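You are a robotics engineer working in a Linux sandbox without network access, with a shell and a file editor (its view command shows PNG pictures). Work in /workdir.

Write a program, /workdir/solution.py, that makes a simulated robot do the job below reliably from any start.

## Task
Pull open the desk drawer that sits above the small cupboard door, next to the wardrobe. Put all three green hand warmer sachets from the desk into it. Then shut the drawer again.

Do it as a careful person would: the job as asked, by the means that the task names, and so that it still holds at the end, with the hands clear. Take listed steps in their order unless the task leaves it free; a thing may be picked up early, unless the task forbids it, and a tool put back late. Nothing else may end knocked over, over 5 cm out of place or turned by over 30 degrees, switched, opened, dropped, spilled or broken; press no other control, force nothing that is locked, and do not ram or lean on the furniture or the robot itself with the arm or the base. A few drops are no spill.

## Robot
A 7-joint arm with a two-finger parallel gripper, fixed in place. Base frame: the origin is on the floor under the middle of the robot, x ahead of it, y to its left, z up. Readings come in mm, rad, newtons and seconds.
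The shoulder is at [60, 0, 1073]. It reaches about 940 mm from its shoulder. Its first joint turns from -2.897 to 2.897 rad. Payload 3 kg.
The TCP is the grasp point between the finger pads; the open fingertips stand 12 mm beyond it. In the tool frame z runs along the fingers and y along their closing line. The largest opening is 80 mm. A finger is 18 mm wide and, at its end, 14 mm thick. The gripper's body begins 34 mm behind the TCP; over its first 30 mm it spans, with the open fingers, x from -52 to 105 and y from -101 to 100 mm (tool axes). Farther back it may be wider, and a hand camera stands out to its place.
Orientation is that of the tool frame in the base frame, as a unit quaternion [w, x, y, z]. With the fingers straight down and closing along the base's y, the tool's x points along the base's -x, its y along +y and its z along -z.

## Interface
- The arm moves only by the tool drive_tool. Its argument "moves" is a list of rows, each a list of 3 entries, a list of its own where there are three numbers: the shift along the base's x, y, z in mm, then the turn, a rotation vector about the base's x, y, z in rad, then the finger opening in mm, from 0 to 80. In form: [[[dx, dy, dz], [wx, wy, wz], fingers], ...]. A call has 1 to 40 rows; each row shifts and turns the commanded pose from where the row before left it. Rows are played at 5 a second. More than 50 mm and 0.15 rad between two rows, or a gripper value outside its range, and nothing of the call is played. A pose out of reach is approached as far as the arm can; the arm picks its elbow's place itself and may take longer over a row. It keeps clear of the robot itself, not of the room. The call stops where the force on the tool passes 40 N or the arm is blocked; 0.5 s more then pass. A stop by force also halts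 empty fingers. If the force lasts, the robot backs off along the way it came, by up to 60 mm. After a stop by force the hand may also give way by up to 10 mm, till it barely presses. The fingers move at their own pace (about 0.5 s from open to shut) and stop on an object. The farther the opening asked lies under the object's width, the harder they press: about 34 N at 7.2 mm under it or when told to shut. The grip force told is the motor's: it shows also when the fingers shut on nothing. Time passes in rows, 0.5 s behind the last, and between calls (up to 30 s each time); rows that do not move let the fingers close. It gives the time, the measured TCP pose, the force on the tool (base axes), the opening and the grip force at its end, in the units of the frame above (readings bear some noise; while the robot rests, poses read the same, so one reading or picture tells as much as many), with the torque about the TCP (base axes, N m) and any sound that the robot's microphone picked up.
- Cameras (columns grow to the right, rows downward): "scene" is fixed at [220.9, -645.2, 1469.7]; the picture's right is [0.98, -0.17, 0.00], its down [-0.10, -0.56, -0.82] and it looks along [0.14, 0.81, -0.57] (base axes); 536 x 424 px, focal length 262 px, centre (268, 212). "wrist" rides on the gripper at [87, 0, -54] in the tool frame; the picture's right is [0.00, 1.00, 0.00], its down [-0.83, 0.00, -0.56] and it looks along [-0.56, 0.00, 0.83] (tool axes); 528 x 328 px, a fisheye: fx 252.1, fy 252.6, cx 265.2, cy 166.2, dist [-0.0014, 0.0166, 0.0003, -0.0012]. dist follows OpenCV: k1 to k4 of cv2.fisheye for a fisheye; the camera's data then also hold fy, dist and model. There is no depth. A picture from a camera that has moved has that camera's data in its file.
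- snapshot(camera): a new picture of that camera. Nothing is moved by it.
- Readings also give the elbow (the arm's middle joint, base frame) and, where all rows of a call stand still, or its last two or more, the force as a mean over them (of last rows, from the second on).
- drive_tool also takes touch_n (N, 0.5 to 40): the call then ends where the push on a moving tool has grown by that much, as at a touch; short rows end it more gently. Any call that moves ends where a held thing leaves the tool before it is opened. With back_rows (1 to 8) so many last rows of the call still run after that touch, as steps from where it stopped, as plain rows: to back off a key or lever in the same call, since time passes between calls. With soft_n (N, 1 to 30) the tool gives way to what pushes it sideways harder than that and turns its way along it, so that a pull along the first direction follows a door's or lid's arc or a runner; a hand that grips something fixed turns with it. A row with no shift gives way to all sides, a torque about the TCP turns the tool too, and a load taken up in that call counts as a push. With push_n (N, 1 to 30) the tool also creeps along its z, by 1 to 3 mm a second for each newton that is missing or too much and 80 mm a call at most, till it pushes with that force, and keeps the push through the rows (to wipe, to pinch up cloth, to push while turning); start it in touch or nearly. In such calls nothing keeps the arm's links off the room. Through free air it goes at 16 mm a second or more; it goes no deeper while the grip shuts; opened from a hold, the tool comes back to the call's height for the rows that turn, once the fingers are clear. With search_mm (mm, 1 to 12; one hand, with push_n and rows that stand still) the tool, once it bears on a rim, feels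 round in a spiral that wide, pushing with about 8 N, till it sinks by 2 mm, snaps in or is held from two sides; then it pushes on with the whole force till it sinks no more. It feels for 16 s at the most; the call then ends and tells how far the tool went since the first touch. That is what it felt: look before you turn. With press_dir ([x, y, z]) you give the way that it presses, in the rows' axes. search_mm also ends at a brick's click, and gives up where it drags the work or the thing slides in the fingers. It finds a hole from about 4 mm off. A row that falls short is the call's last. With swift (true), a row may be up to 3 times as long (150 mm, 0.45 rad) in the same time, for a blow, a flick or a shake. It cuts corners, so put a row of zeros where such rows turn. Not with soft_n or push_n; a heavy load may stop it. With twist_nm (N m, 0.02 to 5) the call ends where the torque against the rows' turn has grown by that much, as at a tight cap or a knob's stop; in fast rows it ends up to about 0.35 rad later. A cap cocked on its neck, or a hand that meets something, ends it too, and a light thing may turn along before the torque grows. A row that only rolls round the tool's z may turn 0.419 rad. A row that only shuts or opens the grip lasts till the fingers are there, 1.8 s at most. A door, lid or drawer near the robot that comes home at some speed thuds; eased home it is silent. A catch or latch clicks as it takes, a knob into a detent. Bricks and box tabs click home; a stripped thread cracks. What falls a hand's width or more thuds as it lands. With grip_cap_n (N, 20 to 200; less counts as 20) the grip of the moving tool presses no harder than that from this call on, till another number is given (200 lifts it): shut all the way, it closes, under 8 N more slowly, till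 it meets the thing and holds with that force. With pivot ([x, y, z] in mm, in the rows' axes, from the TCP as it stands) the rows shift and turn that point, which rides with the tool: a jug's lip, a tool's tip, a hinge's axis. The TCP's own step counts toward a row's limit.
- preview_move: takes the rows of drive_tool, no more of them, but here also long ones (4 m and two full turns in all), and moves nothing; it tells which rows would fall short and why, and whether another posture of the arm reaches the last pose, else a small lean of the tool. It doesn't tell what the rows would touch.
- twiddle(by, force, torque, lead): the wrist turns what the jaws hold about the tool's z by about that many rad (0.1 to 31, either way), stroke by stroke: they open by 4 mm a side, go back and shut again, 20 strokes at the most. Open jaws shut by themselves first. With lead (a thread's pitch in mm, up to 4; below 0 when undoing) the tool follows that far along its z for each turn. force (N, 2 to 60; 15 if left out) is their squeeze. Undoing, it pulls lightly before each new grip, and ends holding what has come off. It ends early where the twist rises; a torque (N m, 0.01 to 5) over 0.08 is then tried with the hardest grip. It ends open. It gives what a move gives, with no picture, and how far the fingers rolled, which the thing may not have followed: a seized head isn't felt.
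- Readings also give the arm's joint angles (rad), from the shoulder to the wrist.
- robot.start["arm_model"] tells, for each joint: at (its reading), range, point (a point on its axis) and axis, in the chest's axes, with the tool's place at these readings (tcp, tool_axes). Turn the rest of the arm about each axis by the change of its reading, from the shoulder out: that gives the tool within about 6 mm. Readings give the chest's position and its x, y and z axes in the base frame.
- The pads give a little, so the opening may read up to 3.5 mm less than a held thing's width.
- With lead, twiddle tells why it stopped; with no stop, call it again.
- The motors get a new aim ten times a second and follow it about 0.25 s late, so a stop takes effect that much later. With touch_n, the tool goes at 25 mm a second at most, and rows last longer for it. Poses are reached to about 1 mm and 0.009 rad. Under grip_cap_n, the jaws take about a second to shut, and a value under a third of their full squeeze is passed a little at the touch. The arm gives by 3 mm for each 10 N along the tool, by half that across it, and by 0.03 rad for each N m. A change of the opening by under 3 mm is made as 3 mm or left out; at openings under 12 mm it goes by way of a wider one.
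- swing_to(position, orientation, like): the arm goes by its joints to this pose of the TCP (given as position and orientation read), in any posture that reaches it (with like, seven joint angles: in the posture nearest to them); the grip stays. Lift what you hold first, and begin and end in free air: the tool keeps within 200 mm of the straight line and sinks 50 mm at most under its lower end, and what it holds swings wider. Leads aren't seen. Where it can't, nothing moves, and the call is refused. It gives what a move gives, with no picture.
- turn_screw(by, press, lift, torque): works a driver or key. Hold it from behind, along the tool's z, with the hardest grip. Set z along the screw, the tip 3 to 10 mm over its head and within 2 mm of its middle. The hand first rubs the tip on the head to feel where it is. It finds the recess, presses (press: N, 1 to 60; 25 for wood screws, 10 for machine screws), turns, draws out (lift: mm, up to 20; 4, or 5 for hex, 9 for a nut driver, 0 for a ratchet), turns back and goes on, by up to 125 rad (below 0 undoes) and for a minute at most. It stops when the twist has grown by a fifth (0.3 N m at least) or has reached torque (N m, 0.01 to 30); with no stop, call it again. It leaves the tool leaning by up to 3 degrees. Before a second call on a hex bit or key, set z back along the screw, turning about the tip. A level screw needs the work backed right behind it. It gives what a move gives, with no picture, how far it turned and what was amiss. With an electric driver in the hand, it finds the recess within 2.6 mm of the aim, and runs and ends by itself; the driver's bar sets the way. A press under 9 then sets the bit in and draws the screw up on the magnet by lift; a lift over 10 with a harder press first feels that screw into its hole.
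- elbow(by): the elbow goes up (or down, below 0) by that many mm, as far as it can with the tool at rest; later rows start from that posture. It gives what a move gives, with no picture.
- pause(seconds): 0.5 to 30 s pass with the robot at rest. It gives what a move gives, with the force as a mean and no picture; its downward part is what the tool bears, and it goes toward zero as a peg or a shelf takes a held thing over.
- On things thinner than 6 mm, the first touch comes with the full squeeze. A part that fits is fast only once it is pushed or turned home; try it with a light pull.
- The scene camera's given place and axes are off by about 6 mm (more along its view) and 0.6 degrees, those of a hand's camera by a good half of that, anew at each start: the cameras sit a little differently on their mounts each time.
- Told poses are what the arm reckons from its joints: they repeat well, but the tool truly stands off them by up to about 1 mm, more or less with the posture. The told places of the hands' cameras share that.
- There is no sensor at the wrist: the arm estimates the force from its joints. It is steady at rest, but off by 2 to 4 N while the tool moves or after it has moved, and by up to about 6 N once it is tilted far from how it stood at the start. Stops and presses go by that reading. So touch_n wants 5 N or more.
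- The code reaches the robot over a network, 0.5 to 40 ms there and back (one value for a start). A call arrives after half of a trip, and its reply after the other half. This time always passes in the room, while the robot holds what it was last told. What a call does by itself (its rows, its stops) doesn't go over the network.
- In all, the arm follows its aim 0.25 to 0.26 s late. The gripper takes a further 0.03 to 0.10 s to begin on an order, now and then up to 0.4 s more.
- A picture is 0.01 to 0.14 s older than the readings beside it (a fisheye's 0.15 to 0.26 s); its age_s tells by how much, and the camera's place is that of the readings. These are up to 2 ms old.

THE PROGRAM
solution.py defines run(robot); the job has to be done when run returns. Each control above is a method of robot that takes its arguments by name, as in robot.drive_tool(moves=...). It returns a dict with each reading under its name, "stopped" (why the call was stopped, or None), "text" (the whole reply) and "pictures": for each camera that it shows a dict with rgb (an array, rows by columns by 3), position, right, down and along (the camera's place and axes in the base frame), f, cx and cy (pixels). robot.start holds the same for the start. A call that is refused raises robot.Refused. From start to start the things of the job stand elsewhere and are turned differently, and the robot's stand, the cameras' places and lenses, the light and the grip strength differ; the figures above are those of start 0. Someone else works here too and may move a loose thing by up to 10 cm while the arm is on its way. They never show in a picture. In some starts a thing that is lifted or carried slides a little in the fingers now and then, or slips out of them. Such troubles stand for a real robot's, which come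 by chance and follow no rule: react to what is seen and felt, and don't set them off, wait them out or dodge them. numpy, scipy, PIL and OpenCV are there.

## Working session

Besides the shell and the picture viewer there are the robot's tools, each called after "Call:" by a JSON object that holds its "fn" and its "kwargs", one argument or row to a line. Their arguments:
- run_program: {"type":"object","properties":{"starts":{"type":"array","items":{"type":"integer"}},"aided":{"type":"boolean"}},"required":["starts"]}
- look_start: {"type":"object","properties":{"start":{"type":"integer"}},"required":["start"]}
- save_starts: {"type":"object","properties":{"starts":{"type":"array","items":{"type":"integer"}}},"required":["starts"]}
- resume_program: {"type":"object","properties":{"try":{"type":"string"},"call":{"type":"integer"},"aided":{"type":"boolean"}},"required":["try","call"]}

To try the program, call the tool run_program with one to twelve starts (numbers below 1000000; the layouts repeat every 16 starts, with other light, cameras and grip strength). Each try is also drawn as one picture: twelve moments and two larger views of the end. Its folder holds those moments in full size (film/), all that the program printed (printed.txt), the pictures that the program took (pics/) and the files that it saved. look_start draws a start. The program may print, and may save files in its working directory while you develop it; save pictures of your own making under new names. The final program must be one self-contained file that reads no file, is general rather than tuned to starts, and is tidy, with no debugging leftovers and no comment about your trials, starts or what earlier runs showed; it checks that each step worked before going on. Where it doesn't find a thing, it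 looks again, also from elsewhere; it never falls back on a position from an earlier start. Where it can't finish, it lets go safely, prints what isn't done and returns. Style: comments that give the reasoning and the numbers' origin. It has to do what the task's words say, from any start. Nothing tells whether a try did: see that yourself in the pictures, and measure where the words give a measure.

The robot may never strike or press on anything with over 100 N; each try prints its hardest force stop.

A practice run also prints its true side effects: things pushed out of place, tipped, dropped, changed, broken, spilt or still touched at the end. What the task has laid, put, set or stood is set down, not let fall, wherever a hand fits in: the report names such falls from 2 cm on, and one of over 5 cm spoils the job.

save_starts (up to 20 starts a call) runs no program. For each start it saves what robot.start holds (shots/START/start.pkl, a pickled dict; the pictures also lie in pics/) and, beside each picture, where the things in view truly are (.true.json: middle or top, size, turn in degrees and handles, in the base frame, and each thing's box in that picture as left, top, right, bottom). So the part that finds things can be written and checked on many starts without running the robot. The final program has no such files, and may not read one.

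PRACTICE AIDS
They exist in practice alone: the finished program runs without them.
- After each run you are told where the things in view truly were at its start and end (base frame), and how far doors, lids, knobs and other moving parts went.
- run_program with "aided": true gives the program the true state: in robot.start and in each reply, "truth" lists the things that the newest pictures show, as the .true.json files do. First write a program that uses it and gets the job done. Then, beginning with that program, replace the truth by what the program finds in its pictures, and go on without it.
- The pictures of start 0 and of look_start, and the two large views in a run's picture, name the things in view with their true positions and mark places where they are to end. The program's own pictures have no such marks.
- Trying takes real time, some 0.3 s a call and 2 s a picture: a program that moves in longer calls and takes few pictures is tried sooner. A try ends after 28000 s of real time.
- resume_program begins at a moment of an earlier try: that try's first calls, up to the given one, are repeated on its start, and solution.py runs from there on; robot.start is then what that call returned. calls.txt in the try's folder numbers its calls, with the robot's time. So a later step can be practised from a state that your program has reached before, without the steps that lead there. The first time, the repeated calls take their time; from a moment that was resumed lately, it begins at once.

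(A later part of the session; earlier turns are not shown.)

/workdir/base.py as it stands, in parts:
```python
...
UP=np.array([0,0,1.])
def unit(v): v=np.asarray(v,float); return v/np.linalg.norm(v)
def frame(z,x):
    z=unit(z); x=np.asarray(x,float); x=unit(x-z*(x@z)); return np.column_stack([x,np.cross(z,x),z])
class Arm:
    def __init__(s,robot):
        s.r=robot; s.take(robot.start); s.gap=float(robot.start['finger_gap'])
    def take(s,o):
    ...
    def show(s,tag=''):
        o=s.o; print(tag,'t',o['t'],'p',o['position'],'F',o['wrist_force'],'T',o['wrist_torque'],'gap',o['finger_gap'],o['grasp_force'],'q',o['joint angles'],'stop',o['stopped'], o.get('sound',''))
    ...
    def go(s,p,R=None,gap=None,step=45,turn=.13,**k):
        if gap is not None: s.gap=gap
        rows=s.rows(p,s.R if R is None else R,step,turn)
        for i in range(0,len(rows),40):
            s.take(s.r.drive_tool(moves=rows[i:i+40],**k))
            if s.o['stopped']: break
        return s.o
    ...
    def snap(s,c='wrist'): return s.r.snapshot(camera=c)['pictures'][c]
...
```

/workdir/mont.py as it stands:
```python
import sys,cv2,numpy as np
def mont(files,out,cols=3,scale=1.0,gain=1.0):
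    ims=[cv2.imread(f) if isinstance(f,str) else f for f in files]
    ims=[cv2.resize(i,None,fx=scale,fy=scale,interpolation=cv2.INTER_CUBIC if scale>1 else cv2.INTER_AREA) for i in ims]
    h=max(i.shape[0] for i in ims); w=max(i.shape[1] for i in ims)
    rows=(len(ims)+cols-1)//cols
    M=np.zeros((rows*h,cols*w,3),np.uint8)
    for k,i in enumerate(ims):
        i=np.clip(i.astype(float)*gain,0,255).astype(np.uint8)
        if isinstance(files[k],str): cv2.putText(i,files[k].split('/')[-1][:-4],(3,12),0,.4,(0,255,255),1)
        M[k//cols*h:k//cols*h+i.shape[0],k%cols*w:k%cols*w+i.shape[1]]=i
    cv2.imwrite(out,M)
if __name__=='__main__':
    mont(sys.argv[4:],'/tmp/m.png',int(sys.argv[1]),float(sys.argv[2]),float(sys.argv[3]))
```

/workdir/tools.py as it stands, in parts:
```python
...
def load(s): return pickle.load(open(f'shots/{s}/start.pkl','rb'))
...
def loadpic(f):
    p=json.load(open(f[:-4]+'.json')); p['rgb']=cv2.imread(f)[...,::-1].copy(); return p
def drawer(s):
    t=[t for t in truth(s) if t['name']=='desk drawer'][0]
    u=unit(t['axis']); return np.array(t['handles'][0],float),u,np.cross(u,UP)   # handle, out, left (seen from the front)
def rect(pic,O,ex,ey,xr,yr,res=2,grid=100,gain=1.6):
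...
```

View /tmp/m.png

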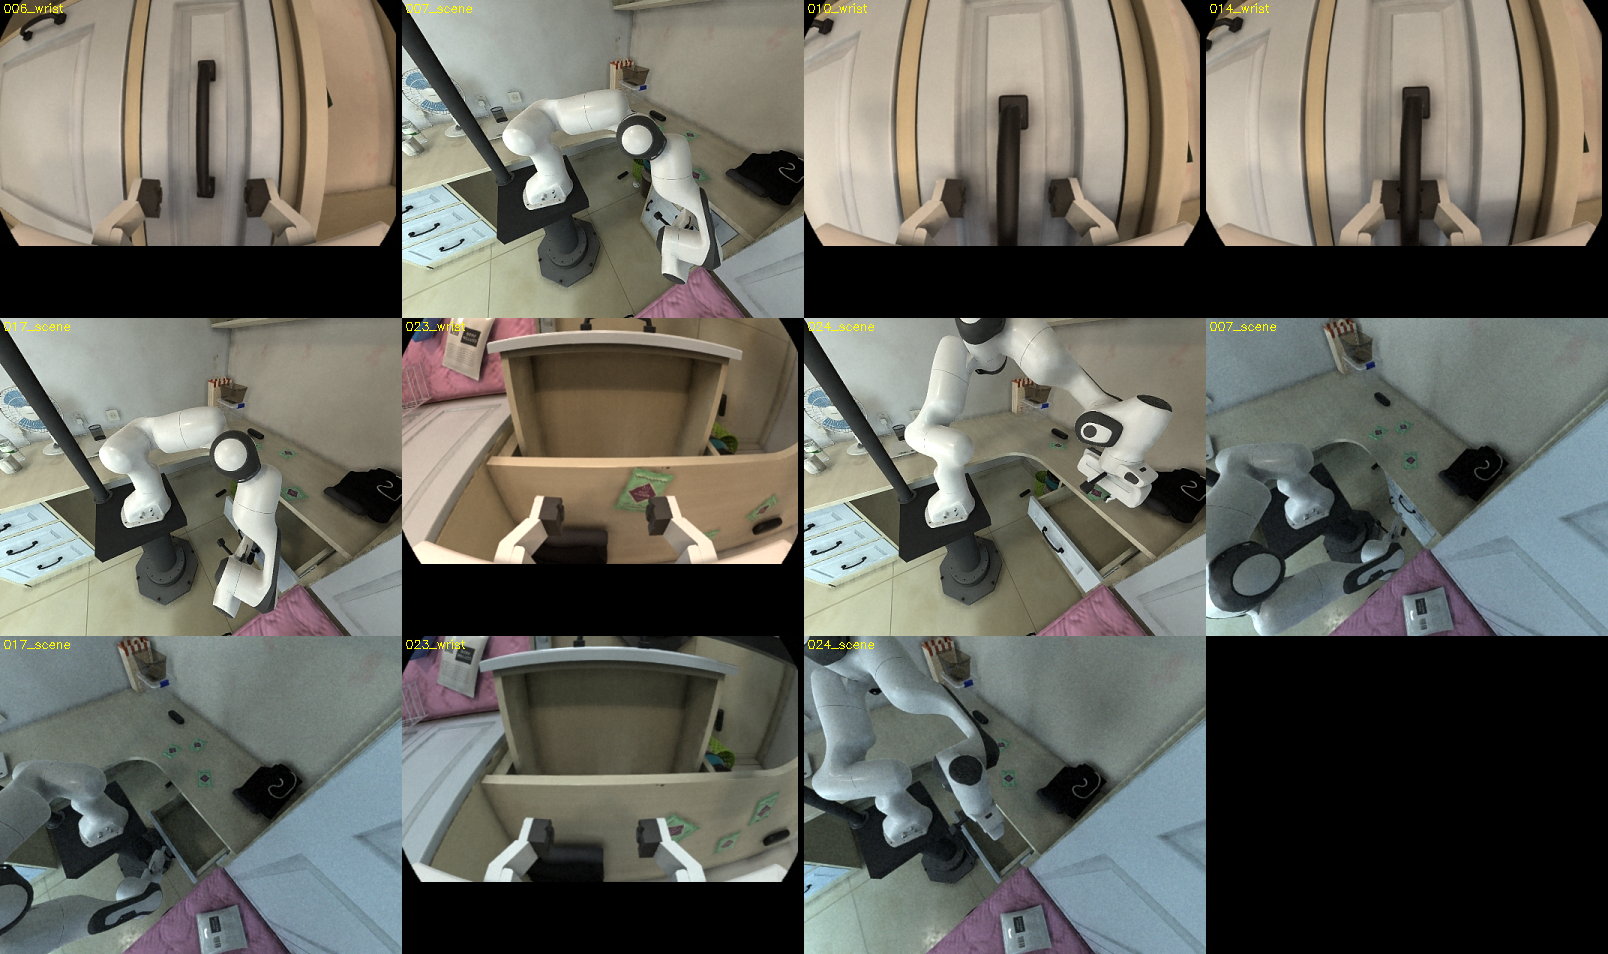

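```bash
cd /workdir; python3 -c "
from tools import *
from mont import mont
h,u,v=drawer(3)
p=loadpic('runs/004_start3/pics/023_wrist.png')
ims=[rect(p,[h[0],h[1],z],v,u,(260,-260),(-80,260),res=1,grid=20,gain=1.7) for z in (716,690,583)]
h,u,v=drawer(5)
p=loadpic('runs/004_start5/pics/023_wrist.png')
ims+=[rect(p,[h[0],h[1],716],v,u,(260,-260),(-80,260),res=1,grid=20,gain=2)]
p=loadpic('runs/004_start3/pics/024_scene.png')
ims+=[rect(p,[0,-170,0],[1,0,0],UP,(-260,260),(900,560),res=1,grid=20,gain=2.5)]
ims+=[rect(p,[0,0,740],[1,0,0],[0,1,0],(-260,260),(250,-250),res=1.4,grid=50,gain=2.5)]
mont(ims,'/tmp/m.png',3)
"
```

```text
(no output)
```

View /tmp/m.png

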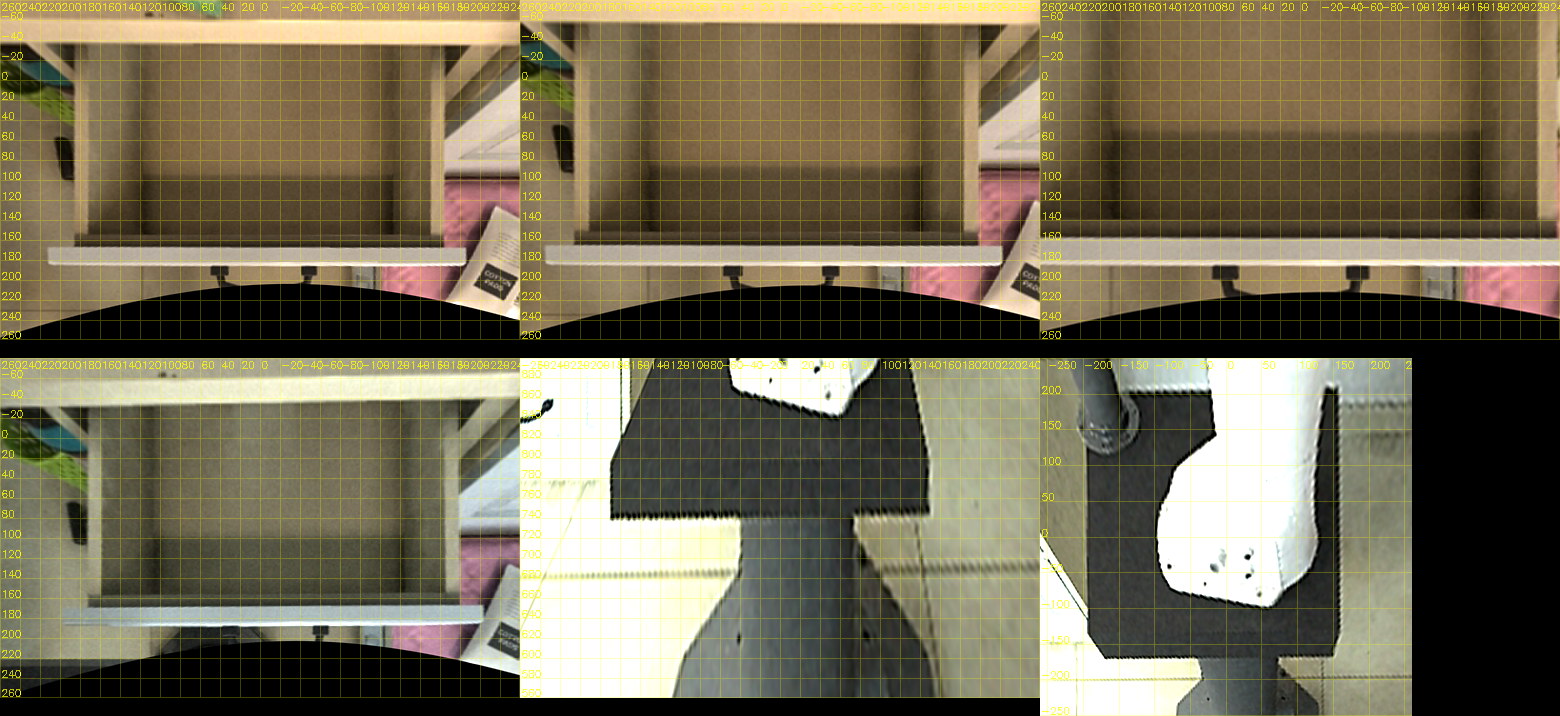

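```bash
cd /workdir; python3 -c "
from tools import *
from mont import mont
ims=[rect(load(s)['pictures']['scene'],[0,0,740],[1,0,0],[0,1,0],(-260,260),(260,-260),res=1.4,grid=50,gain=3) for s in (1,2,4,5,6,9,15,13)]
mont(ims,'/tmp/m.png',4)
"
```

```text
(no output)
```

View /tmp/m.png

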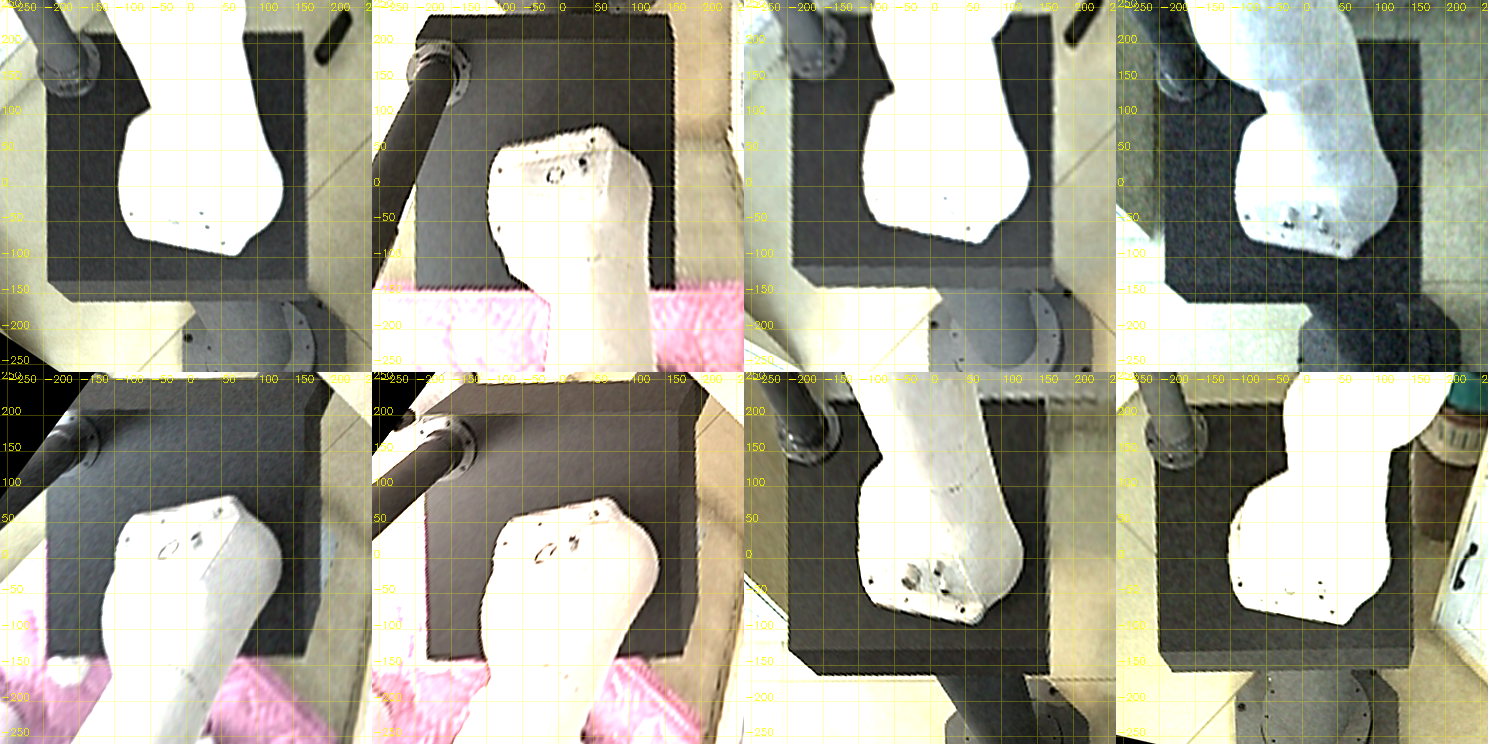

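```bash
cd /workdir; cat > exp.py <<'E'
def run(robot):
    a=Arm(robot)
    t=[t for t in robot.start['truth'] if t['name']=='desk drawer'][0]
    h=np.array(t['handles'][0],float); u=unit(t['axis']); v=np.cross(u,UP)
    S=np.array([60.,0,0]); b0=np.arctan2(a.p[1],a.p[0]-60)
    def ring(b):
        e=np.array([np.cos(b),np.sin(b),0]); return S+e*300+UP*1080,frame(-UP,-e)
    a.go(*ring(b0)); a.snap()
    for b in np.linspace(b0,-.3,4)[1:]: a.go(*ring(b))
    a.snap()
    D=frame(-UP,u); h0=h*[1,1,0]
    a.go(h0+u*110+UP*1060,D)
    a.go(h0+u*110+UP*900,D); a.snap()
    a.go(h0+u*10+v*100+UP*1080,D); a.snap()
    a.go(h0-u*20+v*480+UP*1080,D); a.snap()
E
cat base.py exp.py > solution.py
```

```text
(no output)
```

Call:
{"fn": "run_program", "kwargs": {
  "starts": [16,17,18,19,21,22,25,26,27,29],
  "aided": true
}}

```text
start 16: the program ran to its end; ended at 17 s after 13 calls; force stops 0; side effects: none; picture: runs/005_start16/film.png
truly, at the start (base frame, mm): desk drawer middle [604.0, 390.0, 622.0], slid to 0.0 (shut 0.0, open 360.0); hand warmer sachet middle [389.0, 441.0, 763.0], turned -80.0 degrees; hand warmer sachet middle [62.0, 786.0, 763.0], turned -21.0 degrees; hand warmer sachet middle [442.0, 772.0, 763.0], turned 174.0 degrees
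truly, at the end (base frame, mm): desk drawer middle [604.0, 390.0, 622.0], slid to 0.0 (shut 0.0, open 360.0); hand warmer sachet middle [389.0, 441.0, 763.0], turned -80.0 degrees; hand warmer sachet middle [62.0, 786.0, 763.0], turned -21.0 degrees; hand warmer sachet middle [442.0, 772.0, 763.0], turned 174.0 degrees
truly, parts that move: desk drawer slides from 0 (shut) to 360 (open) mm: 0 at the start, 0 to 0 on the way, 0 at the end

start 17: the program crashed; ended at 0 s after 1 calls; force stops 0; side effects: none; picture: runs/005_start17/film.png
truly, at the start (base frame, mm): desk drawer middle [745.0, 390.0, 622.0], slid to 0.0 (shut 0.0, open 360.0); hand warmer sachet middle [624.0, 326.0, 763.0], turned -31.0 degrees; hand warmer sachet middle [338.0, 586.0, 763.0], turned 44.0 degrees; hand warmer sachet middle [732.0, 574.0, 763.0], turned 72.0 degrees
truly, at the end (base frame, mm): desk drawer middle [745.0, 390.0, 622.0], slid to 0.0 (shut 0.0, open 360.0); hand warmer sachet middle [624.0, 326.0, 763.0], turned -31.0 degrees; hand warmer sachet middle [338.0, 586.0, 763.0], turned 44.0 degrees; hand warmer sachet middle [732.0, 574.0, 763.0], turned 72.0 degrees
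truly, parts that move: desk drawer slides from 0 (shut) to 360 (open) mm: 0 at the start, 0 to 0 on the way, 0 at the end
Traceback (most recent call last):
  File "solution.py", line 76, in run
    a.go(*ring(b0)); a.snap()
    ~~~~^^^^^^^^^^^
  File "solution.py", line 23, in go
    s.take(s.r.drive_tool(moves=rows[i:i+40],**k))
           ~~~~~~~~~~~~~~^^^^^^^^^^^^^^^^^^^^^^^^
Refused: 80.1 is not a number from 0 to 80

start 18: the program ran to its end; ended at 11 s after 13 calls; force stops 0; side effects: none; picture: runs/005_start18/film.png
truly, at the start (base frame, mm): desk drawer middle [603.0, -251.0, 622.0], slid to 0.0 (shut 0.0, open 360.0); hand warmer sachet middle [457.0, -149.0, 763.0], turned -16.0 degrees; hand warmer sachet middle [568.0, 81.0, 763.0], turned 124.0 degrees; hand warmer sachet middle [738.0, -13.0, 763.0], turned 142.0 degrees; glasses case middle [730.0, 182.0, 780.0], turned -90.0 degrees
truly, at the end (base frame, mm): desk drawer middle [603.0, -251.0, 622.0], slid to 0.0 (shut 0.0, open 360.0); hand warmer sachet middle [457.0, -149.0, 763.0], turned -16.0 degrees; hand warmer sachet middle [568.0, 81.0, 763.0], turned 124.0 degrees; hand warmer sachet middle [738.0, -13.0, 763.0], turned 142.0 degrees; glasses case middle [730.0, 182.0, 780.0], turned -90.0 degrees
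truly, parts that move: desk drawer slides from 0 (shut) to 360 (open) mm: 0 at the start, 0 to 0 on the way, 0 at the end

start 19: the program crashed; ended at 0 s after 1 calls; force stops 0; side effects: none; picture: runs/005_start19/film.png
truly, at the start (base frame, mm): desk drawer middle [803.0, -302.0, 622.0], slid to 0.0 (shut 0.0, open 360.0); hand warmer sachet middle [675.0, -254.0, 763.0], turned 74.0 degrees; hand warmer sachet middle [814.0, 185.0, 763.0], turned -127.0 degrees; hand warmer sachet middle [945.0, 5.0, 763.0], turned -84.0 degrees
truly, at the end (base frame, mm): desk drawer middle [803.0, -302.0, 622.0], slid to 0.0 (shut 0.0, open 360.0); hand warmer sachet middle [675.0, -254.0, 763.0], turned 74.0 degrees; hand warmer sachet middle [814.0, 185.0, 763.0], turned -127.0 degrees; hand warmer sachet middle [945.0, 5.0, 763.0], turned -84.0 degrees
truly, parts that move: desk drawer slides from 0 (shut) to 360 (open) mm: 0 at the start, 0 to 0 on the way, 0 at the end
Traceback (most recent call last):
  File "solution.py", line 76, in run
    a.go(*ring(b0)); a.snap()
    ~~~~^^^^^^^^^^^
  File "solution.py", line 23, in go
    s.take(s.r.drive_tool(moves=rows[i:i+40],**k))
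           ~~~~~~~~~~~~~~^^^^^^^^^^^^^^^^^^^^^^^^
Refused: 80.1 is not a number from 0 to 80

start 21: the program ran to its end; ended at 10 s after 13 calls; force stops 0; side effects: none; picture: runs/005_start21/film.png
truly, at the start (base frame, mm): desk drawer middle [603.0, -251.0, 622.0], slid to 0.0 (shut 0.0, open 360.0); hand warmer sachet middle [558.0, -100.0, 763.0], turned 144.0 degrees; hand warmer sachet middle [531.0, 187.0, 763.0], turned -72.0 degrees; hand warmer sachet middle [688.0, 132.0, 763.0], turned 109.0 degrees
truly, at the end (base frame, mm): desk drawer middle [603.0, -251.0, 622.0], slid to 0.0 (shut 0.0, open 360.0); hand warmer sachet middle [558.0, -100.0, 763.0], turned 144.0 degrees; hand warmer sachet middle [531.0, 187.0, 763.0], turned -72.0 degrees; hand warmer sachet middle [688.0, 132.0, 763.0], turned 109.0 degrees
truly, parts that move: desk drawer slides from 0 (shut) to 360 (open) mm: 0 at the start, 0 to 0 on the way, 0 at the end

start 22: the program ran to its end; ended at 18 s after 13 calls; force stops 0; side effects: none; picture: runs/005_start22/film.png
truly, at the start (base frame, mm): desk drawer middle [425.0, -781.0, 622.0], slid to 0.0 (shut 0.0, open 360.0); hand warmer sachet middle [362.0, -666.0, 763.0], turned 156.0 degrees; hand warmer sachet middle [655.0, -459.0, 763.0], turned -46.0 degrees; hand warmer sachet middle [715.0, -617.0, 763.0], turned 108.0 degrees
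truly, at the end (base frame, mm): desk drawer middle [425.0, -781.0, 622.0], slid to 0.0 (shut 0.0, open 360.0); hand warmer sachet middle [362.0, -666.0, 763.0], turned 156.0 degrees; hand warmer sachet middle [655.0, -459.0, 763.0], turned -46.0 degrees; hand warmer sachet middle [715.0, -617.0, 763.0], turned 108.0 degrees; glasses case middle [821.0, -439.0, 780.0], turned -135.0 degrees
truly, parts that move: desk drawer slides from 0 (shut) to 360 (open) mm: 0 at the start, 0 to 0 on the way, 0 at the end

start 25: the program ran to its end; ended at 12 s after 13 calls; force stops 0; side effects: none; picture: runs/005_start25/film.png
truly, at the start (base frame, mm): desk drawer middle [390.0, -746.0, 622.0], slid to 0.0 (shut 0.0, open 360.0); hand warmer sachet middle [622.0, -445.0, 763.0], turned -29.0 degrees; hand warmer sachet middle [722.0, -248.0, 763.0], turned -115.0 degrees; hand warmer sachet middle [791.0, -507.0, 763.0], turned -175.0 degrees
truly, at the end (base frame, mm): desk drawer middle [390.0, -746.0, 622.0], slid to 0.0 (shut 0.0, open 360.0); hand warmer sachet middle [622.0, -445.0, 763.0], turned -29.0 degrees; hand warmer sachet middle [722.0, -248.0, 763.0], turned -115.0 degrees; hand warmer sachet middle [791.0, -507.0, 763.0], turned -175.0 degrees
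truly, parts that move: desk drawer slides from 0 (shut) to 360 (open) mm: 0 at the start, 0 to 0 on the way, 0 at the end

start 26: the program ran to its end; ended at 14 s after 13 calls; force stops 0; side effects: none; picture: runs/005_start26/film.png
truly, at the start (base frame, mm): desk drawer middle [746.0, 390.0, 622.0], slid to 0.0 (shut 0.0, open 360.0); hand warmer sachet middle [745.0, 441.0, 763.0], turned 136.0 degrees; hand warmer sachet middle [411.0, 518.0, 763.0], turned -134.0 degrees; hand warmer sachet middle [668.0, 644.0, 763.0], turned 16.0 degrees
truly, at the end (base frame, mm): desk drawer middle [746.0, 390.0, 622.0], slid to 0.0 (shut 0.0, open 360.0); hand warmer sachet middle [745.0, 441.0, 763.0], turned 136.0 degrees; hand warmer sachet middle [411.0, 518.0, 763.0], turned -134.0 degrees; hand warmer sachet middle [668.0, 644.0, 763.0], turned 16.0 degrees; glasses case middle [417.0, 798.0, 780.0], turned -45.0 degrees
truly, parts that move: desk drawer slides from 0 (shut) to 360 (open) mm: 0 at the start, 0 to 0 on the way, 0 at the end

start 27: the program ran to its end; ended at 10 s after 13 calls; force stops 0; side effects: none; picture: runs/005_start27/film.png
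truly, at the start (base frame, mm): desk drawer middle [753.0, -202.0, 622.0], slid to 0.0 (shut 0.0, open 360.0); hand warmer sachet middle [632.0, -63.0, 763.0], turned -145.0 degrees; hand warmer sachet middle [591.0, 114.0, 763.0], turned 4.0 degrees; hand warmer sachet middle [747.0, 319.0, 763.0], turned -124.0 degrees
truly, at the end (base frame, mm): desk drawer middle [753.0, -202.0, 622.0], slid to 0.0 (shut 0.0, open 360.0); hand warmer sachet middle [632.0, -63.0, 763.0], turned -145.0 degrees; hand warmer sachet middle [591.0, 114.0, 763.0], turned 4.0 degrees; hand warmer sachet middle [747.0, 319.0, 763.0], turned -124.0 degrees
truly, parts that move: desk drawer slides from 0 (shut) to 360 (open) mm: 0 at the start, 0 to 0 on the way, 0 at the end

start 29: the program crashed; ended at 0 s after 1 calls; force stops 0; side effects: none; picture: runs/005_start29/film.png
truly, at the start (base frame, mm): desk drawer middle [604.0, 248.0, 622.0], slid to 0.0 (shut 0.0, open 360.0); hand warmer sachet middle [425.0, 332.0, 763.0], turned 147.0 degrees; hand warmer sachet middle [264.0, 587.0, 763.0], turned 32.0 degrees; hand warmer sachet middle [559.0, 608.0, 763.0], turned -170.0 degrees
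truly, at the end (base frame, mm): desk drawer middle [604.0, 248.0, 622.0], slid to 0.0 (shut 0.0, open 360.0); hand warmer sachet middle [425.0, 332.0, 763.0], turned 147.0 degrees; hand warmer sachet middle [264.0, 587.0, 763.0], turned 32.0 degrees; hand warmer sachet middle [559.0, 608.0, 763.0], turned -170.0 degrees
truly, parts that move: desk drawer slides from 0 (shut) to 360 (open) mm: 0 at the start, 0 to 0 on the way, 0 at the end
Traceback (most recent call last):
  File "solution.py", line 76, in run
    a.go(*ring(b0)); a.snap()
    ~~~~^^^^^^^^^^^
  File "solution.py", line 23, in go
    s.take(s.r.drive_tool(moves=rows[i:i+40],**k))
           ~~~~~~~~~~~~~~^^^^^^^^^^^^^^^^^^^^^^^^
Refused: 80.1 is not a number from 0 to 80
```

```bash
cd /workdir; sed -i "s/s.gap=float(robot.start\['finger_gap'\])/s.gap=80./" base.py; cat base.py exp.py > solution.py
```

```text
(no output)
```

Call:
{"fn": "run_program", "kwargs": {
  "starts": [17,19,29],
  "aided": true
}}

```text
start 17: the program ran to its end; ended at 15 s after 13 calls; force stops 0; side effects: none; picture: runs/006_start17/film.png
truly, at the start (base frame, mm): desk drawer middle [745.0, 390.0, 622.0], slid to 0.0 (shut 0.0, open 360.0); hand warmer sachet middle [624.0, 326.0, 763.0], turned -31.0 degrees; hand warmer sachet middle [338.0, 586.0, 763.0], turned 44.0 degrees; hand warmer sachet middle [732.0, 574.0, 763.0], turned 72.0 degrees
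truly, at the end (base frame, mm): desk drawer middle [745.0, 390.0, 622.0], slid to 0.0 (shut 0.0, open 360.0); hand warmer sachet middle [624.0, 326.0, 763.0], turned -31.0 degrees; hand warmer sachet middle [338.0, 586.0, 763.0], turned 44.0 degrees; hand warmer sachet middle [732.0, 574.0, 763.0], turned 72.0 degrees
truly, parts that move: desk drawer slides from 0 (shut) to 360 (open) mm: 0 at the start, 0 to 0 on the way, 0 at the end

start 19: the program ran to its end; ended at 14 s after 13 calls; force stops 0; side effects: none; picture: runs/006_start19/film.png
truly, at the start (base frame, mm): desk drawer middle [803.0, -302.0, 622.0], slid to 0.0 (shut 0.0, open 360.0); hand warmer sachet middle [675.0, -254.0, 763.0], turned 74.0 degrees; hand warmer sachet middle [814.0, 185.0, 763.0], turned -127.0 degrees; hand warmer sachet middle [945.0, 5.0, 763.0], turned -84.0 degrees
truly, at the end (base frame, mm): desk drawer middle [803.0, -302.0, 622.0], slid to 0.0 (shut 0.0, open 360.0); hand warmer sachet middle [675.0, -254.0, 763.0], turned 74.0 degrees; hand warmer sachet middle [814.0, 185.0, 763.0], turned -127.0 degrees; hand warmer sachet middle [945.0, 5.0, 763.0], turned -84.0 degrees
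truly, parts that move: desk drawer slides from 0 (shut) to 360 (open) mm: 0 at the start, 0 to 0 on the way, 0 at the end

start 29: the program ran to its end; ended at 12 s after 13 calls; force stops 0; side effects: none; picture: runs/006_start29/film.png
truly, at the start (base frame, mm): desk drawer middle [604.0, 248.0, 622.0], slid to 0.0 (shut 0.0, open 360.0); hand warmer sachet middle [425.0, 332.0, 763.0], turned 147.0 degrees; hand warmer sachet middle [264.0, 587.0, 763.0], turned 32.0 degrees; hand warmer sachet middle [559.0, 608.0, 763.0], turned -170.0 degrees
truly, at the end (base frame, mm): desk drawer middle [604.0, 248.0, 622.0], slid to 0.0 (shut 0.0, open 360.0); hand warmer sachet middle [425.0, 332.0, 763.0], turned 147.0 degrees; hand warmer sachet middle [264.0, 587.0, 763.0], turned 32.0 degrees; hand warmer sachet middle [559.0, 608.0, 763.0], turned -170.0 degrees; glasses case middle [354.0, 678.0, 780.0], turned -45.0 degrees
truly, parts that move: desk drawer slides from 0 (shut) to 360 (open) mm: 0 at the start, 0 to 0 on the way, 0 at the end
```

```bash
cd /workdir; ls runs/005_start16/pics; python3 -c "
from tools import *
from mont import mont
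import glob
f=[]
for r in ('005_start21','006_start29','005_start22','005_start26'):
    f+=sorted(glob.glob(f'runs/{r}/pics/*wrist.png'))[1:]
mont(f,'/tmp/m.png',5,.6,1.4)
"
```

```text
000_scene.json
000_scene.png
000_wrist.json
000_wrist.png
002_wrist.json
002_wrist.png
007_wrist.json
007_wrist.png
011_wrist.json
011_wrist.png
013_wrist.json
013_wrist.png
016_wrist.json
016_wrist.png
```

View /tmp/m.png

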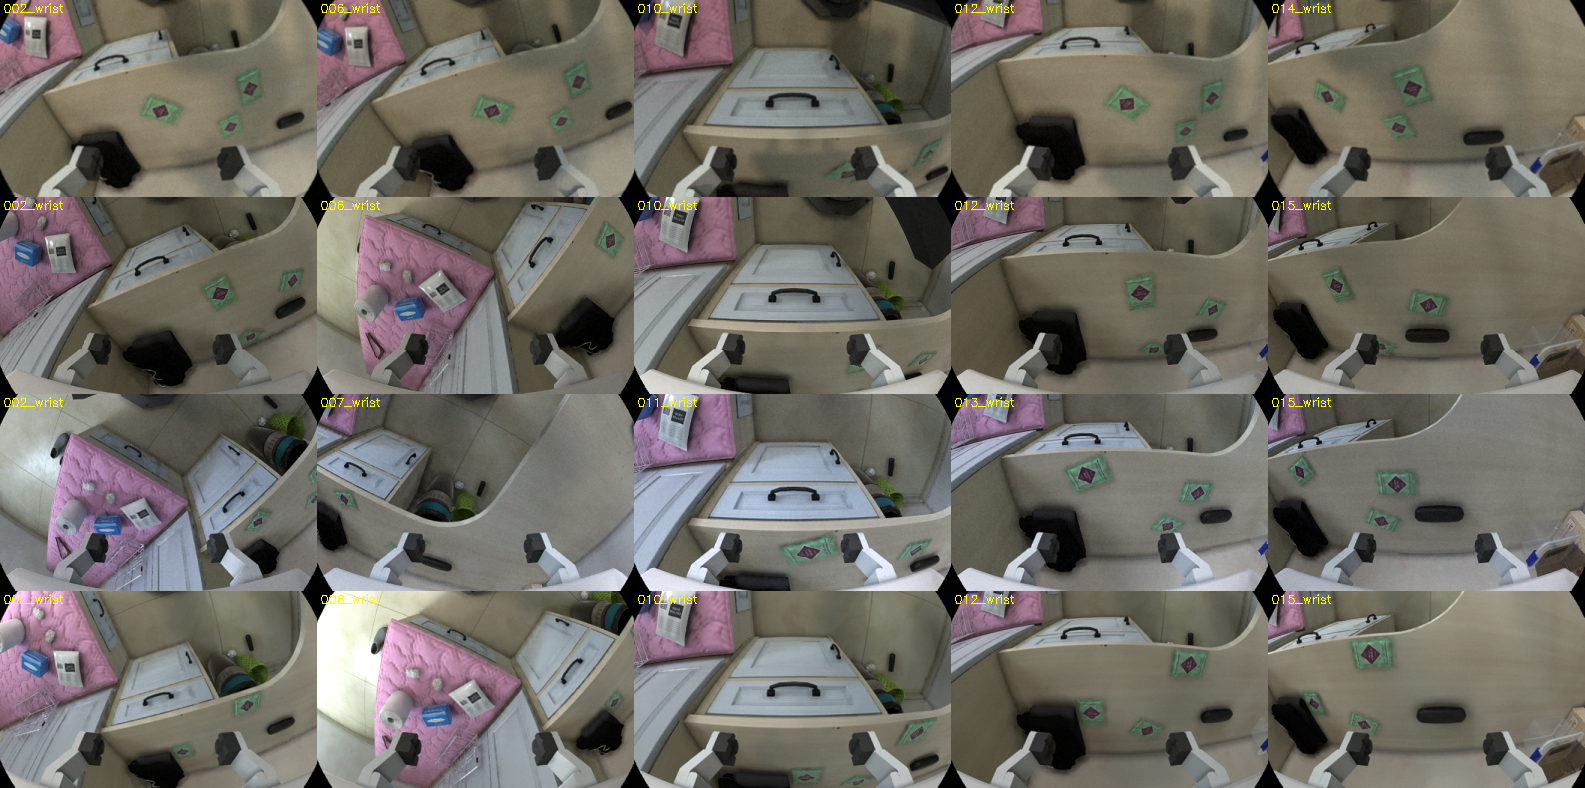

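```bash
cd /workdir; cat >> tools.py <<'E'
import glob
def survey():
    out={}
    for r in sorted(glob.glob('runs/00[56]_start*')):
        f=sorted(glob.glob(r+'/pics/*wrist.png'))
        if len(f)==6: out[int(r.split('start')[1])]=[loadpic(x) for x in f]+[loadpic(r+'/pics/000_scene.png')]
    return out
E
python3 -c "
from tools import *
from mont import mont
S=survey(); A=[];B=[];C=[]
for s,P in S.items():
    h,u,v=drawer(s%16); p=P[3]
    A.append(rect(p,[h[0],h[1],0]+u*-34,v,UP,(300,-300),(800,50),res=1.25,grid=50,gain=1.5))
    B.append(rect(P[4],[h[0],h[1],640],v,u,(100,-100),(-70,40),res=.4,grid=10,gain=1.5))
    C.append(rect(P[5],[h[0],h[1],760],v,u,(1100,-300),(-600,200),res=2,grid=100,gain=1.5))
m=lambda X:np.mean(X,0).astype(np.uint8)
M=np.zeros((700,1200,3),np.uint8)
a,b,c=m(A),m(B),m(C); M[:a.shape[0],:a.shape[1]]=a; M[:b.shape[0],500:500+b.shape[1]]=b; M[300:300+c.shape[0],500:500+c.shape[1]]=c
cv2.imwrite('/tmp/m.png',M)
"
```

```text
(no output)
```

View /tmp/m.png

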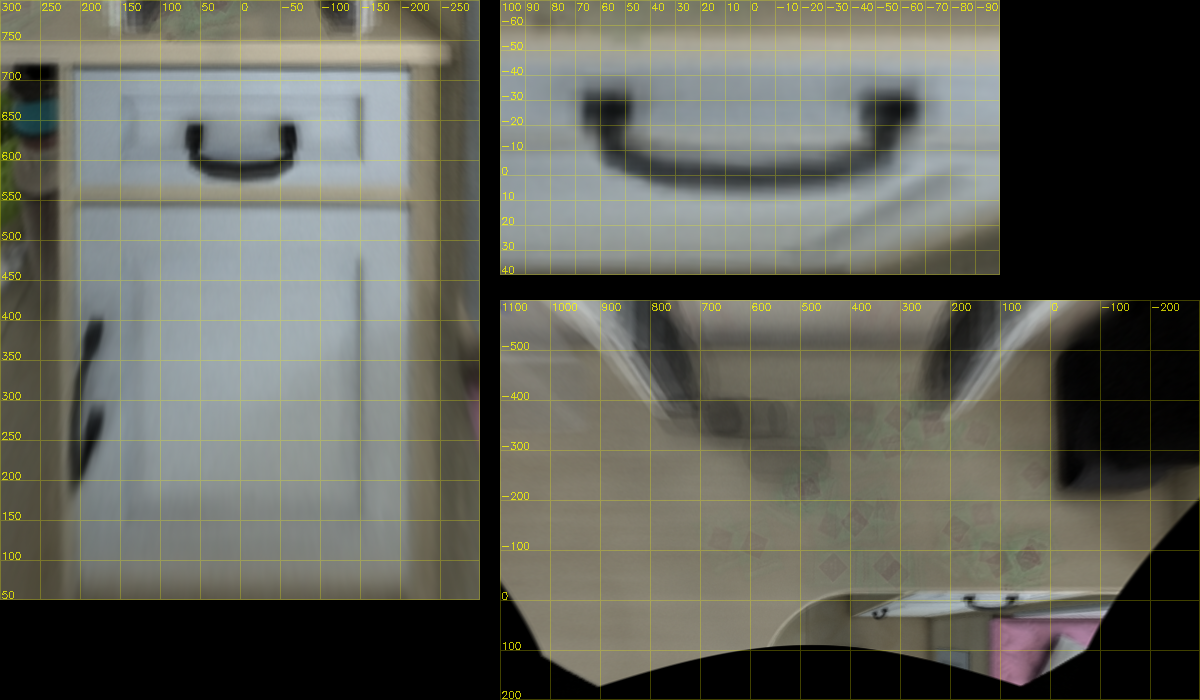

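```bash
cd /workdir; mkdir -p src; cat > src/a_head.py <<'E'
"""Open the desk drawer above the cupboard door, put the three green sachets in, shut it.

All places are found anew in the wrist camera's pictures and by touch. The only things known
beforehand are sizes: those of the furniture, the sachets and the robot. Lengths are in mm.

Most geometry is written in the desk frame (u, v, z). Its origin lies on the floor under the
middle of the shut drawer's handle bar; u points out of the drawer, v to the left as seen by
someone facing the desk, z up.
"""
import cv2
import numpy as np
from scipy import ndimage, optimize
from scipy.spatial.transform import Rotation

UP = np.array([0.0, 0.0, 1.0])

# The furniture's sizes, measured in rectified pictures (desk frame).
DESK_TOP = 760.0
DESK_EDGE = -16.0       # u of the top's front edge
WALL = -500.0           # u of the wall behind the desk
WARDROBE = -240.0       # v of the wardrobe's side
WING = 570.0            # v of the edge of the desk's left wing
CORNER_RADIUS = 200.0   # of the inner corner between front edge and wing
HANDLE_Z = 640.0
FRONT = -34.0           # u of the white fronts of drawer and door
FRONT_HALF = 207.0      # half their width
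FRONT_TOP = 716.0
FRONT_THICK = 18.0
BOX_FRONT = -66.0       # u of the inner face of the drawer box's front wall, when shut
BOX_HALF = 172.0        # half the box's inner width
BOX_FLOOR = 583.0
# Centre line of the bow handle as (u, v), from foot to foot.
BOW = np.array([(-27, -56), (-18, -55.5), (-8, -49), (-3, -35), (-0.7, -18), (0, 0),
                (-0.7, 18), (-3, 35), (-8, 49), (-18, 55.5), (-27, 56)], float)

SACHET_COUNT = 3
SACHET_SIZE = (82.0, 118.0)

# The robot, from its description; the mounting plate was measured in pictures.
SHOULDER = np.array([60.0, 0.0, 1073.0])
FINGERTIP = 12.0                                # beyond the TCP
HAND_BACK, HAND_CAMERA_SIDE = 52.0, 105.0       # the body's span along the tool's -x and +x
HAND_HALF, HAND_BEGINS = 101.0, 34.0            # along +-y; behind the TCP
PLATE = ((-195.0, 155.0), (-135.0, 210.0))      # x and y ranges; it is level with the drawer's top


class Trouble(Exception):
    """A step that did not work and cannot be mended where it happened."""


# ---------------------------------------------------------------- geometry

def unit(vector):
    return np.asarray(vector, float) / np.linalg.norm(vector)


def level(angle):
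    """The horizontal unit vector at this bearing."""
    return np.array([np.cos(angle), np.sin(angle), 0.0])


def bearing(vector):
    return np.arctan2(vector[1], vector[0])


def wrap(angle):
    return (angle + np.pi) % (2 * np.pi) - np.pi


def tool_axes(z, x):
    """Rotation matrix of a tool whose fingers point along z, its camera on the side of x."""
    z = unit(z)
    x = unit(x - z * (x @ z))
    return np.column_stack([x, np.cross(z, x), z])


class Desk:
    """The desk frame: where the shut drawer's handle is, and which way it pulls."""

    def __init__(self, x, y, yaw):
        self.params = np.array([x, y, yaw])
        self.origin = np.array([x, y, 0.0])
        self.u = level(yaw)
        self.v = np.cross(self.u, UP)
        self.axes = np.array([self.u, self.v, UP])

    def point(self, uvz):
        return self.origin + np.asarray(uvz, float) @ self.axes

    def local(self, xyz):
        return (np.asarray(xyz, float) - self.origin) @ self.axes.T

    def shifted(self, along_u):
        return Desk(*(self.origin + self.u * along_u)[:2], self.params[2])


def inside_desk_edge(u, v):
    """How far (u, v) lies on the L-shaped top from its free edge; below 0 beyond the edge."""
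    du, dv = DESK_EDGE + CORNER_RADIUS - u, v - (WING - CORNER_RADIUS)
    return np.where((du > 0) & (dv > 0), np.hypot(du, dv), np.maximum(du, dv)) - CORNER_RADIUS


# ---------------------------------------------------------------- pictures

class View:
    """A picture of the fisheye wrist camera, to be read at points of the room.

    Colours are kept as logarithms: exposure and colour cast then only add constants, which
    drop out of every comparison between two places.
    """

    def __init__(self, picture):
        self.data = picture
        self.position = np.asarray(picture["position"], float)
        self.axes = np.array([picture["right"], picture["down"], picture["along"]], float)
        # A little blur and an offset of 8 grey levels keep grain in dark places quiet.
        smooth = cv2.GaussianBlur(np.asarray(picture["rgb"], np.float32), (0, 0), 0.7)
        red, green, blue = np.moveaxis(np.log(smooth + 8), -1, 0)
        self.light = (red + green + blue) / 3
        self.blueness = cv2.GaussianBlur(blue - red, (0, 0), 0.8)
        self.greenness = cv2.GaussianBlur(green - (red + blue) / 2, (0, 0), 0.8)

    def pixels(self, points):
        """(column, row) of base-frame points; far outside for those the lens does not show."""
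        x, y, z = np.moveaxis((np.asarray(points, float) - self.position) @ self.axes.T, -1, 0)
        radius = np.hypot(x, y) + 1e-9
        angle = np.arctan2(radius, z)
        scale = angle * np.polyval([*self.data["dist"][::-1], 1], angle ** 2) / radius
        pixel = np.stack([self.data["cx"] + self.data["f"] * x * scale,
                          self.data["cy"] + self.data["fy"] * y * scale], -1)
        return np.where(angle[..., None] < 1.05, pixel, -1e3)  # black corners begin at 1.07 rad

    @staticmethod
    def read(channel, pixels):
        return ndimage.map_coordinates(channel, [pixels[..., 1], pixels[..., 0]],
                                       order=1, cval=np.nan)

    def at(self, channel, points):
        """A channel's values at base-frame points; NaN outside the picture."""
        return self.read(channel, self.pixels(points))


def plane_grid(first, second, height):
    """Points (a, b, height) for all a in first (rows) and b in second (columns)."""
    a, b = np.meshgrid(first, second, indexing="ij")
    return np.stack([a, b, np.full(a.shape, float(height))], -1)


def disc(radius):
    return cv2.getStructuringElement(cv2.MORPH_ELLIPSE, (2 * radius + 1,) * 2)


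E
cat > src/b_drawer_vision.py <<'E'
# ---------------------------------------------------------------- finding the drawer

def bow_model():
    """The bow's centre line, and points 14 mm to either side of it (bar and feet are narrower)."""
    tangent = np.gradient(BOW, axis=0)
    normal = tangent[:, ::-1] * [1, -1] / np.linalg.norm(tangent, axis=1, keepdims=True)
    lines = np.array([BOW, BOW + 14 * normal, BOW - 14 * normal])
    return np.concatenate([lines, np.full((*lines.shape[:2], 1), HANDLE_Z)], -1)


def front_borders():
    """Points where white front meets wooden frame, and for each a point 1 mm into the white."""
    across = np.linspace(-190, 190, 14)
    border = [((v, z), (0, up)) for z, up in ((571, 1), (548, -1)) for v in across]
    border += [((side * FRONT_HALF, z), (-side, 0))
               for side in (-1, 1) for z in (600, 630, 660, 690, 520, 480, 440)]
    points = np.array([(FRONT, *place) for place, _ in border])
    inward = np.array([(0, *way) for _, way in border], float)
    return points, points + inward, points + np.cross(inward, [1.0, 0, 0])


BOW_POINTS = bow_model()
BORDERS = front_borders()


def bow_contrast(view, desk):
    """By how much each point of the bow is darker than its surroundings on both sides."""
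    middle, one_side, other_side = view.at(view.light, desk.point(BOW_POINTS))
    return np.nan_to_num((one_side + other_side) / 2 - middle)


def border_contrast(view, desk):
    """By how much the picture turns bluer across each border, 1.5 px to either side of it."""
    point, inward, along = (view.pixels(desk.point(points)) for points in BORDERS)
    normal = (along - point)[:, ::-1] * [1, -1]
    normal *= np.sign(np.sum(normal * (inward - point), 1, keepdims=True))
    normal *= 1.5 / (np.linalg.norm(normal, axis=1, keepdims=True) + 1e-9)
    return np.nan_to_num(view.read(view.blueness, point + normal)
                         - view.read(view.blueness, point - normal))


def fit_desk(views, guess):
    """The desk frame near guess whose handle and borders match the pictures best."""
    scale = np.array([1.0, 1.0, 1 / 150])  # a unit of yaw moves the borders by about 1 mm

    def misfit(change):
        desk = Desk(*(guess.params + change * scale))
        # Colour contrasts are about a quarter of the handle's, hence their weight.
        return -sum(bow_contrast(view, desk).mean() + 4 * border_contrast(view, desk).mean()
                    for view in views)

    start = min(([0, 0, turn] for turn in range(-14, 15, 2)), key=lambda c: misfit(np.array(c)))
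    simplex = np.vstack([start, start + 3 * np.eye(3)])
    best = optimize.minimize(misfit, start, method="Nelder-Mead",
                             options={"initial_simplex": simplex, "xatol": 0.05, "fatol": 1e-4})
    return Desk(*(guess.params + best.x * scale))


def is_the_drawer(view, desk):
    """Whether this is a dark bow on a white front, over a plain door with a handle at its left.

    That tells the wanted drawer from the desk's chest of three, which has the same handles.
    """
    door = [(FRONT, v, z) for v in range(-120, 121, 20) for z in range(260, 501, 10)]
    door_light = view.at(view.light, desk.point(door))
    door_light = door_light[np.isfinite(door_light)]
    if len(door_light) < len(door) / 2:
        return False
    upright = [(u, v, z) for u in (-30, -15, 0) for v in (172, 180, 188) for z in (280, 335, 390)]
    upright_light = np.nan_to_num(view.at(view.light, desk.point(upright)), nan=np.inf)
    white = np.median(door_light)
    return bool(np.quantile(bow_contrast(view, desk), 0.2) > 0.3
                and border_contrast(view, desk).mean() > 0.02
                and white - np.quantile(door_light, 0.02) < 0.55
                and white - upright_light.min() > 0.55)


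def detect_desk(view):
    """Search a picture for the drawer; the desk frame, or None."""
    # Mapped onto the level of the handle, the bow has its true shape from any viewpoint.
    cell = 3.0
    span = np.arange(-1000, 1000, cell)
    light = view.at(view.light, plane_grid(span, span, HANDLE_Z))
    light = np.nan_to_num(light, nan=np.nanmin(light)).astype(np.float32)
    thin_dark = cv2.morphologyEx(light, cv2.MORPH_BLACKHAT, disc(5))
    seeds = np.argwhere(thin_dark[30:-30, 30:-30] > 0.3) + 30
    found = []
    for yaw in np.radians(np.arange(0, 360, 5)):
        desks_way = Desk(0, 0, yaw)
        facing = (view.position[:2] - span[seeds]) @ desks_way.u[:2] > 0
        if not facing.any():
            continue
        steps = np.rint(desks_way.point(BOW_POINTS)[..., :2] / cell).astype(int)
        cells = seeds[facing][:, None, None] + steps
        dark = thin_dark[cells[..., 0], cells[..., 1]]
        ridge = np.minimum(dark[:, 0] - dark[:, 1:].mean(1), 0.8)
        score = ridge.mean(1) - ridge.std(1)  # the whole bow has to be there, evenly
        found.append((score.max(), *span[seeds[facing][score.argmax()]], yaw))
    for _, x, y, yaw in sorted(found, reverse=True)[:6]:
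        desk = fit_desk([view], Desk(x, y, yaw))
        if is_the_drawer(view, desk):
            return desk
    return None


E
cat > t2.py <<'E'
import tools as T, time
exec(open('src/a_head.py').read()+open('src/b_drawer_vision.py').read())
S=T.survey()
def err(d,s):
    if d is None: return '      None      '
    h,u,v=T.drawer(s%16); e=d.origin-h
    return '%5.1f %5.1f %5.2f'%(e@u,e@v,np.degrees(wrap(d.params[2]-bearing(u))))
t=time.time()
for s,P in S.items():
    V=[View(p) for p in P[:5]]; D=[detect_desk(v) for v in V]
    print(s,' | '.join(err(d,s) for d in D))
    d=D[1]
    if d: print('      ',err(fit_desk([V[3]],d),s), [ (round(float(np.quantile(bow_contrast(v,d),.2)),2), round(float(border_contrast(v,d).mean()),3)) for v,d in zip(V,D) if d])
print(time.time()-t)
for s in range(16): print(s,err(detect_desk(View(T.load(s)['pictures']['wrist'])),s),end=' |')
E
python3 t2.py
```

```text
16   6.7  -0.3 -0.62 | -15.1   1.8  1.52 |  10.1 -11.9  0.26 |  -0.9  -6.7 -0.24 |       None      
       -20.0  -7.1 -6.07 [(0.71, 0.064), (1.05, 0.107), (1.08, 0.139), (1.23, 0.159)]
18       None       |       None       |       None       |  -3.1  -1.0  0.36 |       None      
21       None       |       None       |       None       |   0.3  -3.1  0.22 |       None      
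22  -0.1   1.1  0.13 |   7.0  -1.3 -0.43 |  -6.8  12.2 -0.03 |  -0.3  -0.6 -0.08 |       None      
        -0.3  -0.6 -0.07 [(1.22, 0.153), (1.08, 0.159), (1.14, 0.166), (1.17, 0.167)]
25       None       |  -1.4   5.4 -0.24 |  -3.8   8.1 -0.53 |  -3.6  -0.2 -0.06 |       None      
        -3.6  -0.3 -0.06 [(1.05, 0.139), (1.1, 0.146), (0.96, 0.146)]
26   3.1   5.1  0.01 |  12.2   7.6  0.20 |   1.5  -3.3 -1.21 |   5.5   1.8  0.22 |       None      
         5.3   1.8  0.15 [(1.31, 0.079), (1.18, 0.124), (1.09, 0.127), (0.94, 0.14)]
27   4.1  -7.7 -0.16 |   7.5  -6.7 -0.36 |   5.8  -6.9 -0.78 |   2.2  -7.1  0.18 |       None      
         2.2  -7.1  0.18 [(1.36, 0.064), (1.13, 0.111), (1.15, 0.105), (0.92, 0.136)]
17   3.8   6.9 -0.87 |   6.3   7.7  0.57 |   7.5  -0.4 -0.09 |   3.1   1.9 -0.40 |       None      
         3.1   1.8 -0.37 [(1.16, 0.086), (1.09, 0.153), (1.14, 0.155), (1.17, 0.155)]
19   3.1   7.6 -0.52 |   3.3   5.3 -0.17 |   1.1  -3.0 -0.71 |   1.2   0.7 -0.35 |       None      
         1.8   0.7 -0.50 [(1.07, 0.138), (1.1, 0.142), (1.2, 0.142), (1.04, 0.156)]
29       None       |   0.2   4.2 -0.32 |  -0.5   0.7 -0.29 |  -0.1   0.8 -0.49 |       None      
        -0.1   0.8 -0.49 [(1.44, 0.098), (1.22, 0.14), (1.13, 0.156)]
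9.829068899154663
0       None       |1  -1.1  -0.1 -0.52 |2   1.4   1.2  0.41 |3   0.4   8.1 -0.36 |4   2.6   4.1 -0.43 |5       None       |6  -0.5  -0.6 -0.06 |7   4.8   8.9 -0.19 |8   6.8   4.6 -0.37 |9  -4.1  -2.8  0.19 |10   9.3   7.3 -0.78 |11  -2.1   1.5  0.01 |12  -6.7  -2.9 -0.29 |13       None       |14  -1.9   7.7  0.01 |15       None       |
```

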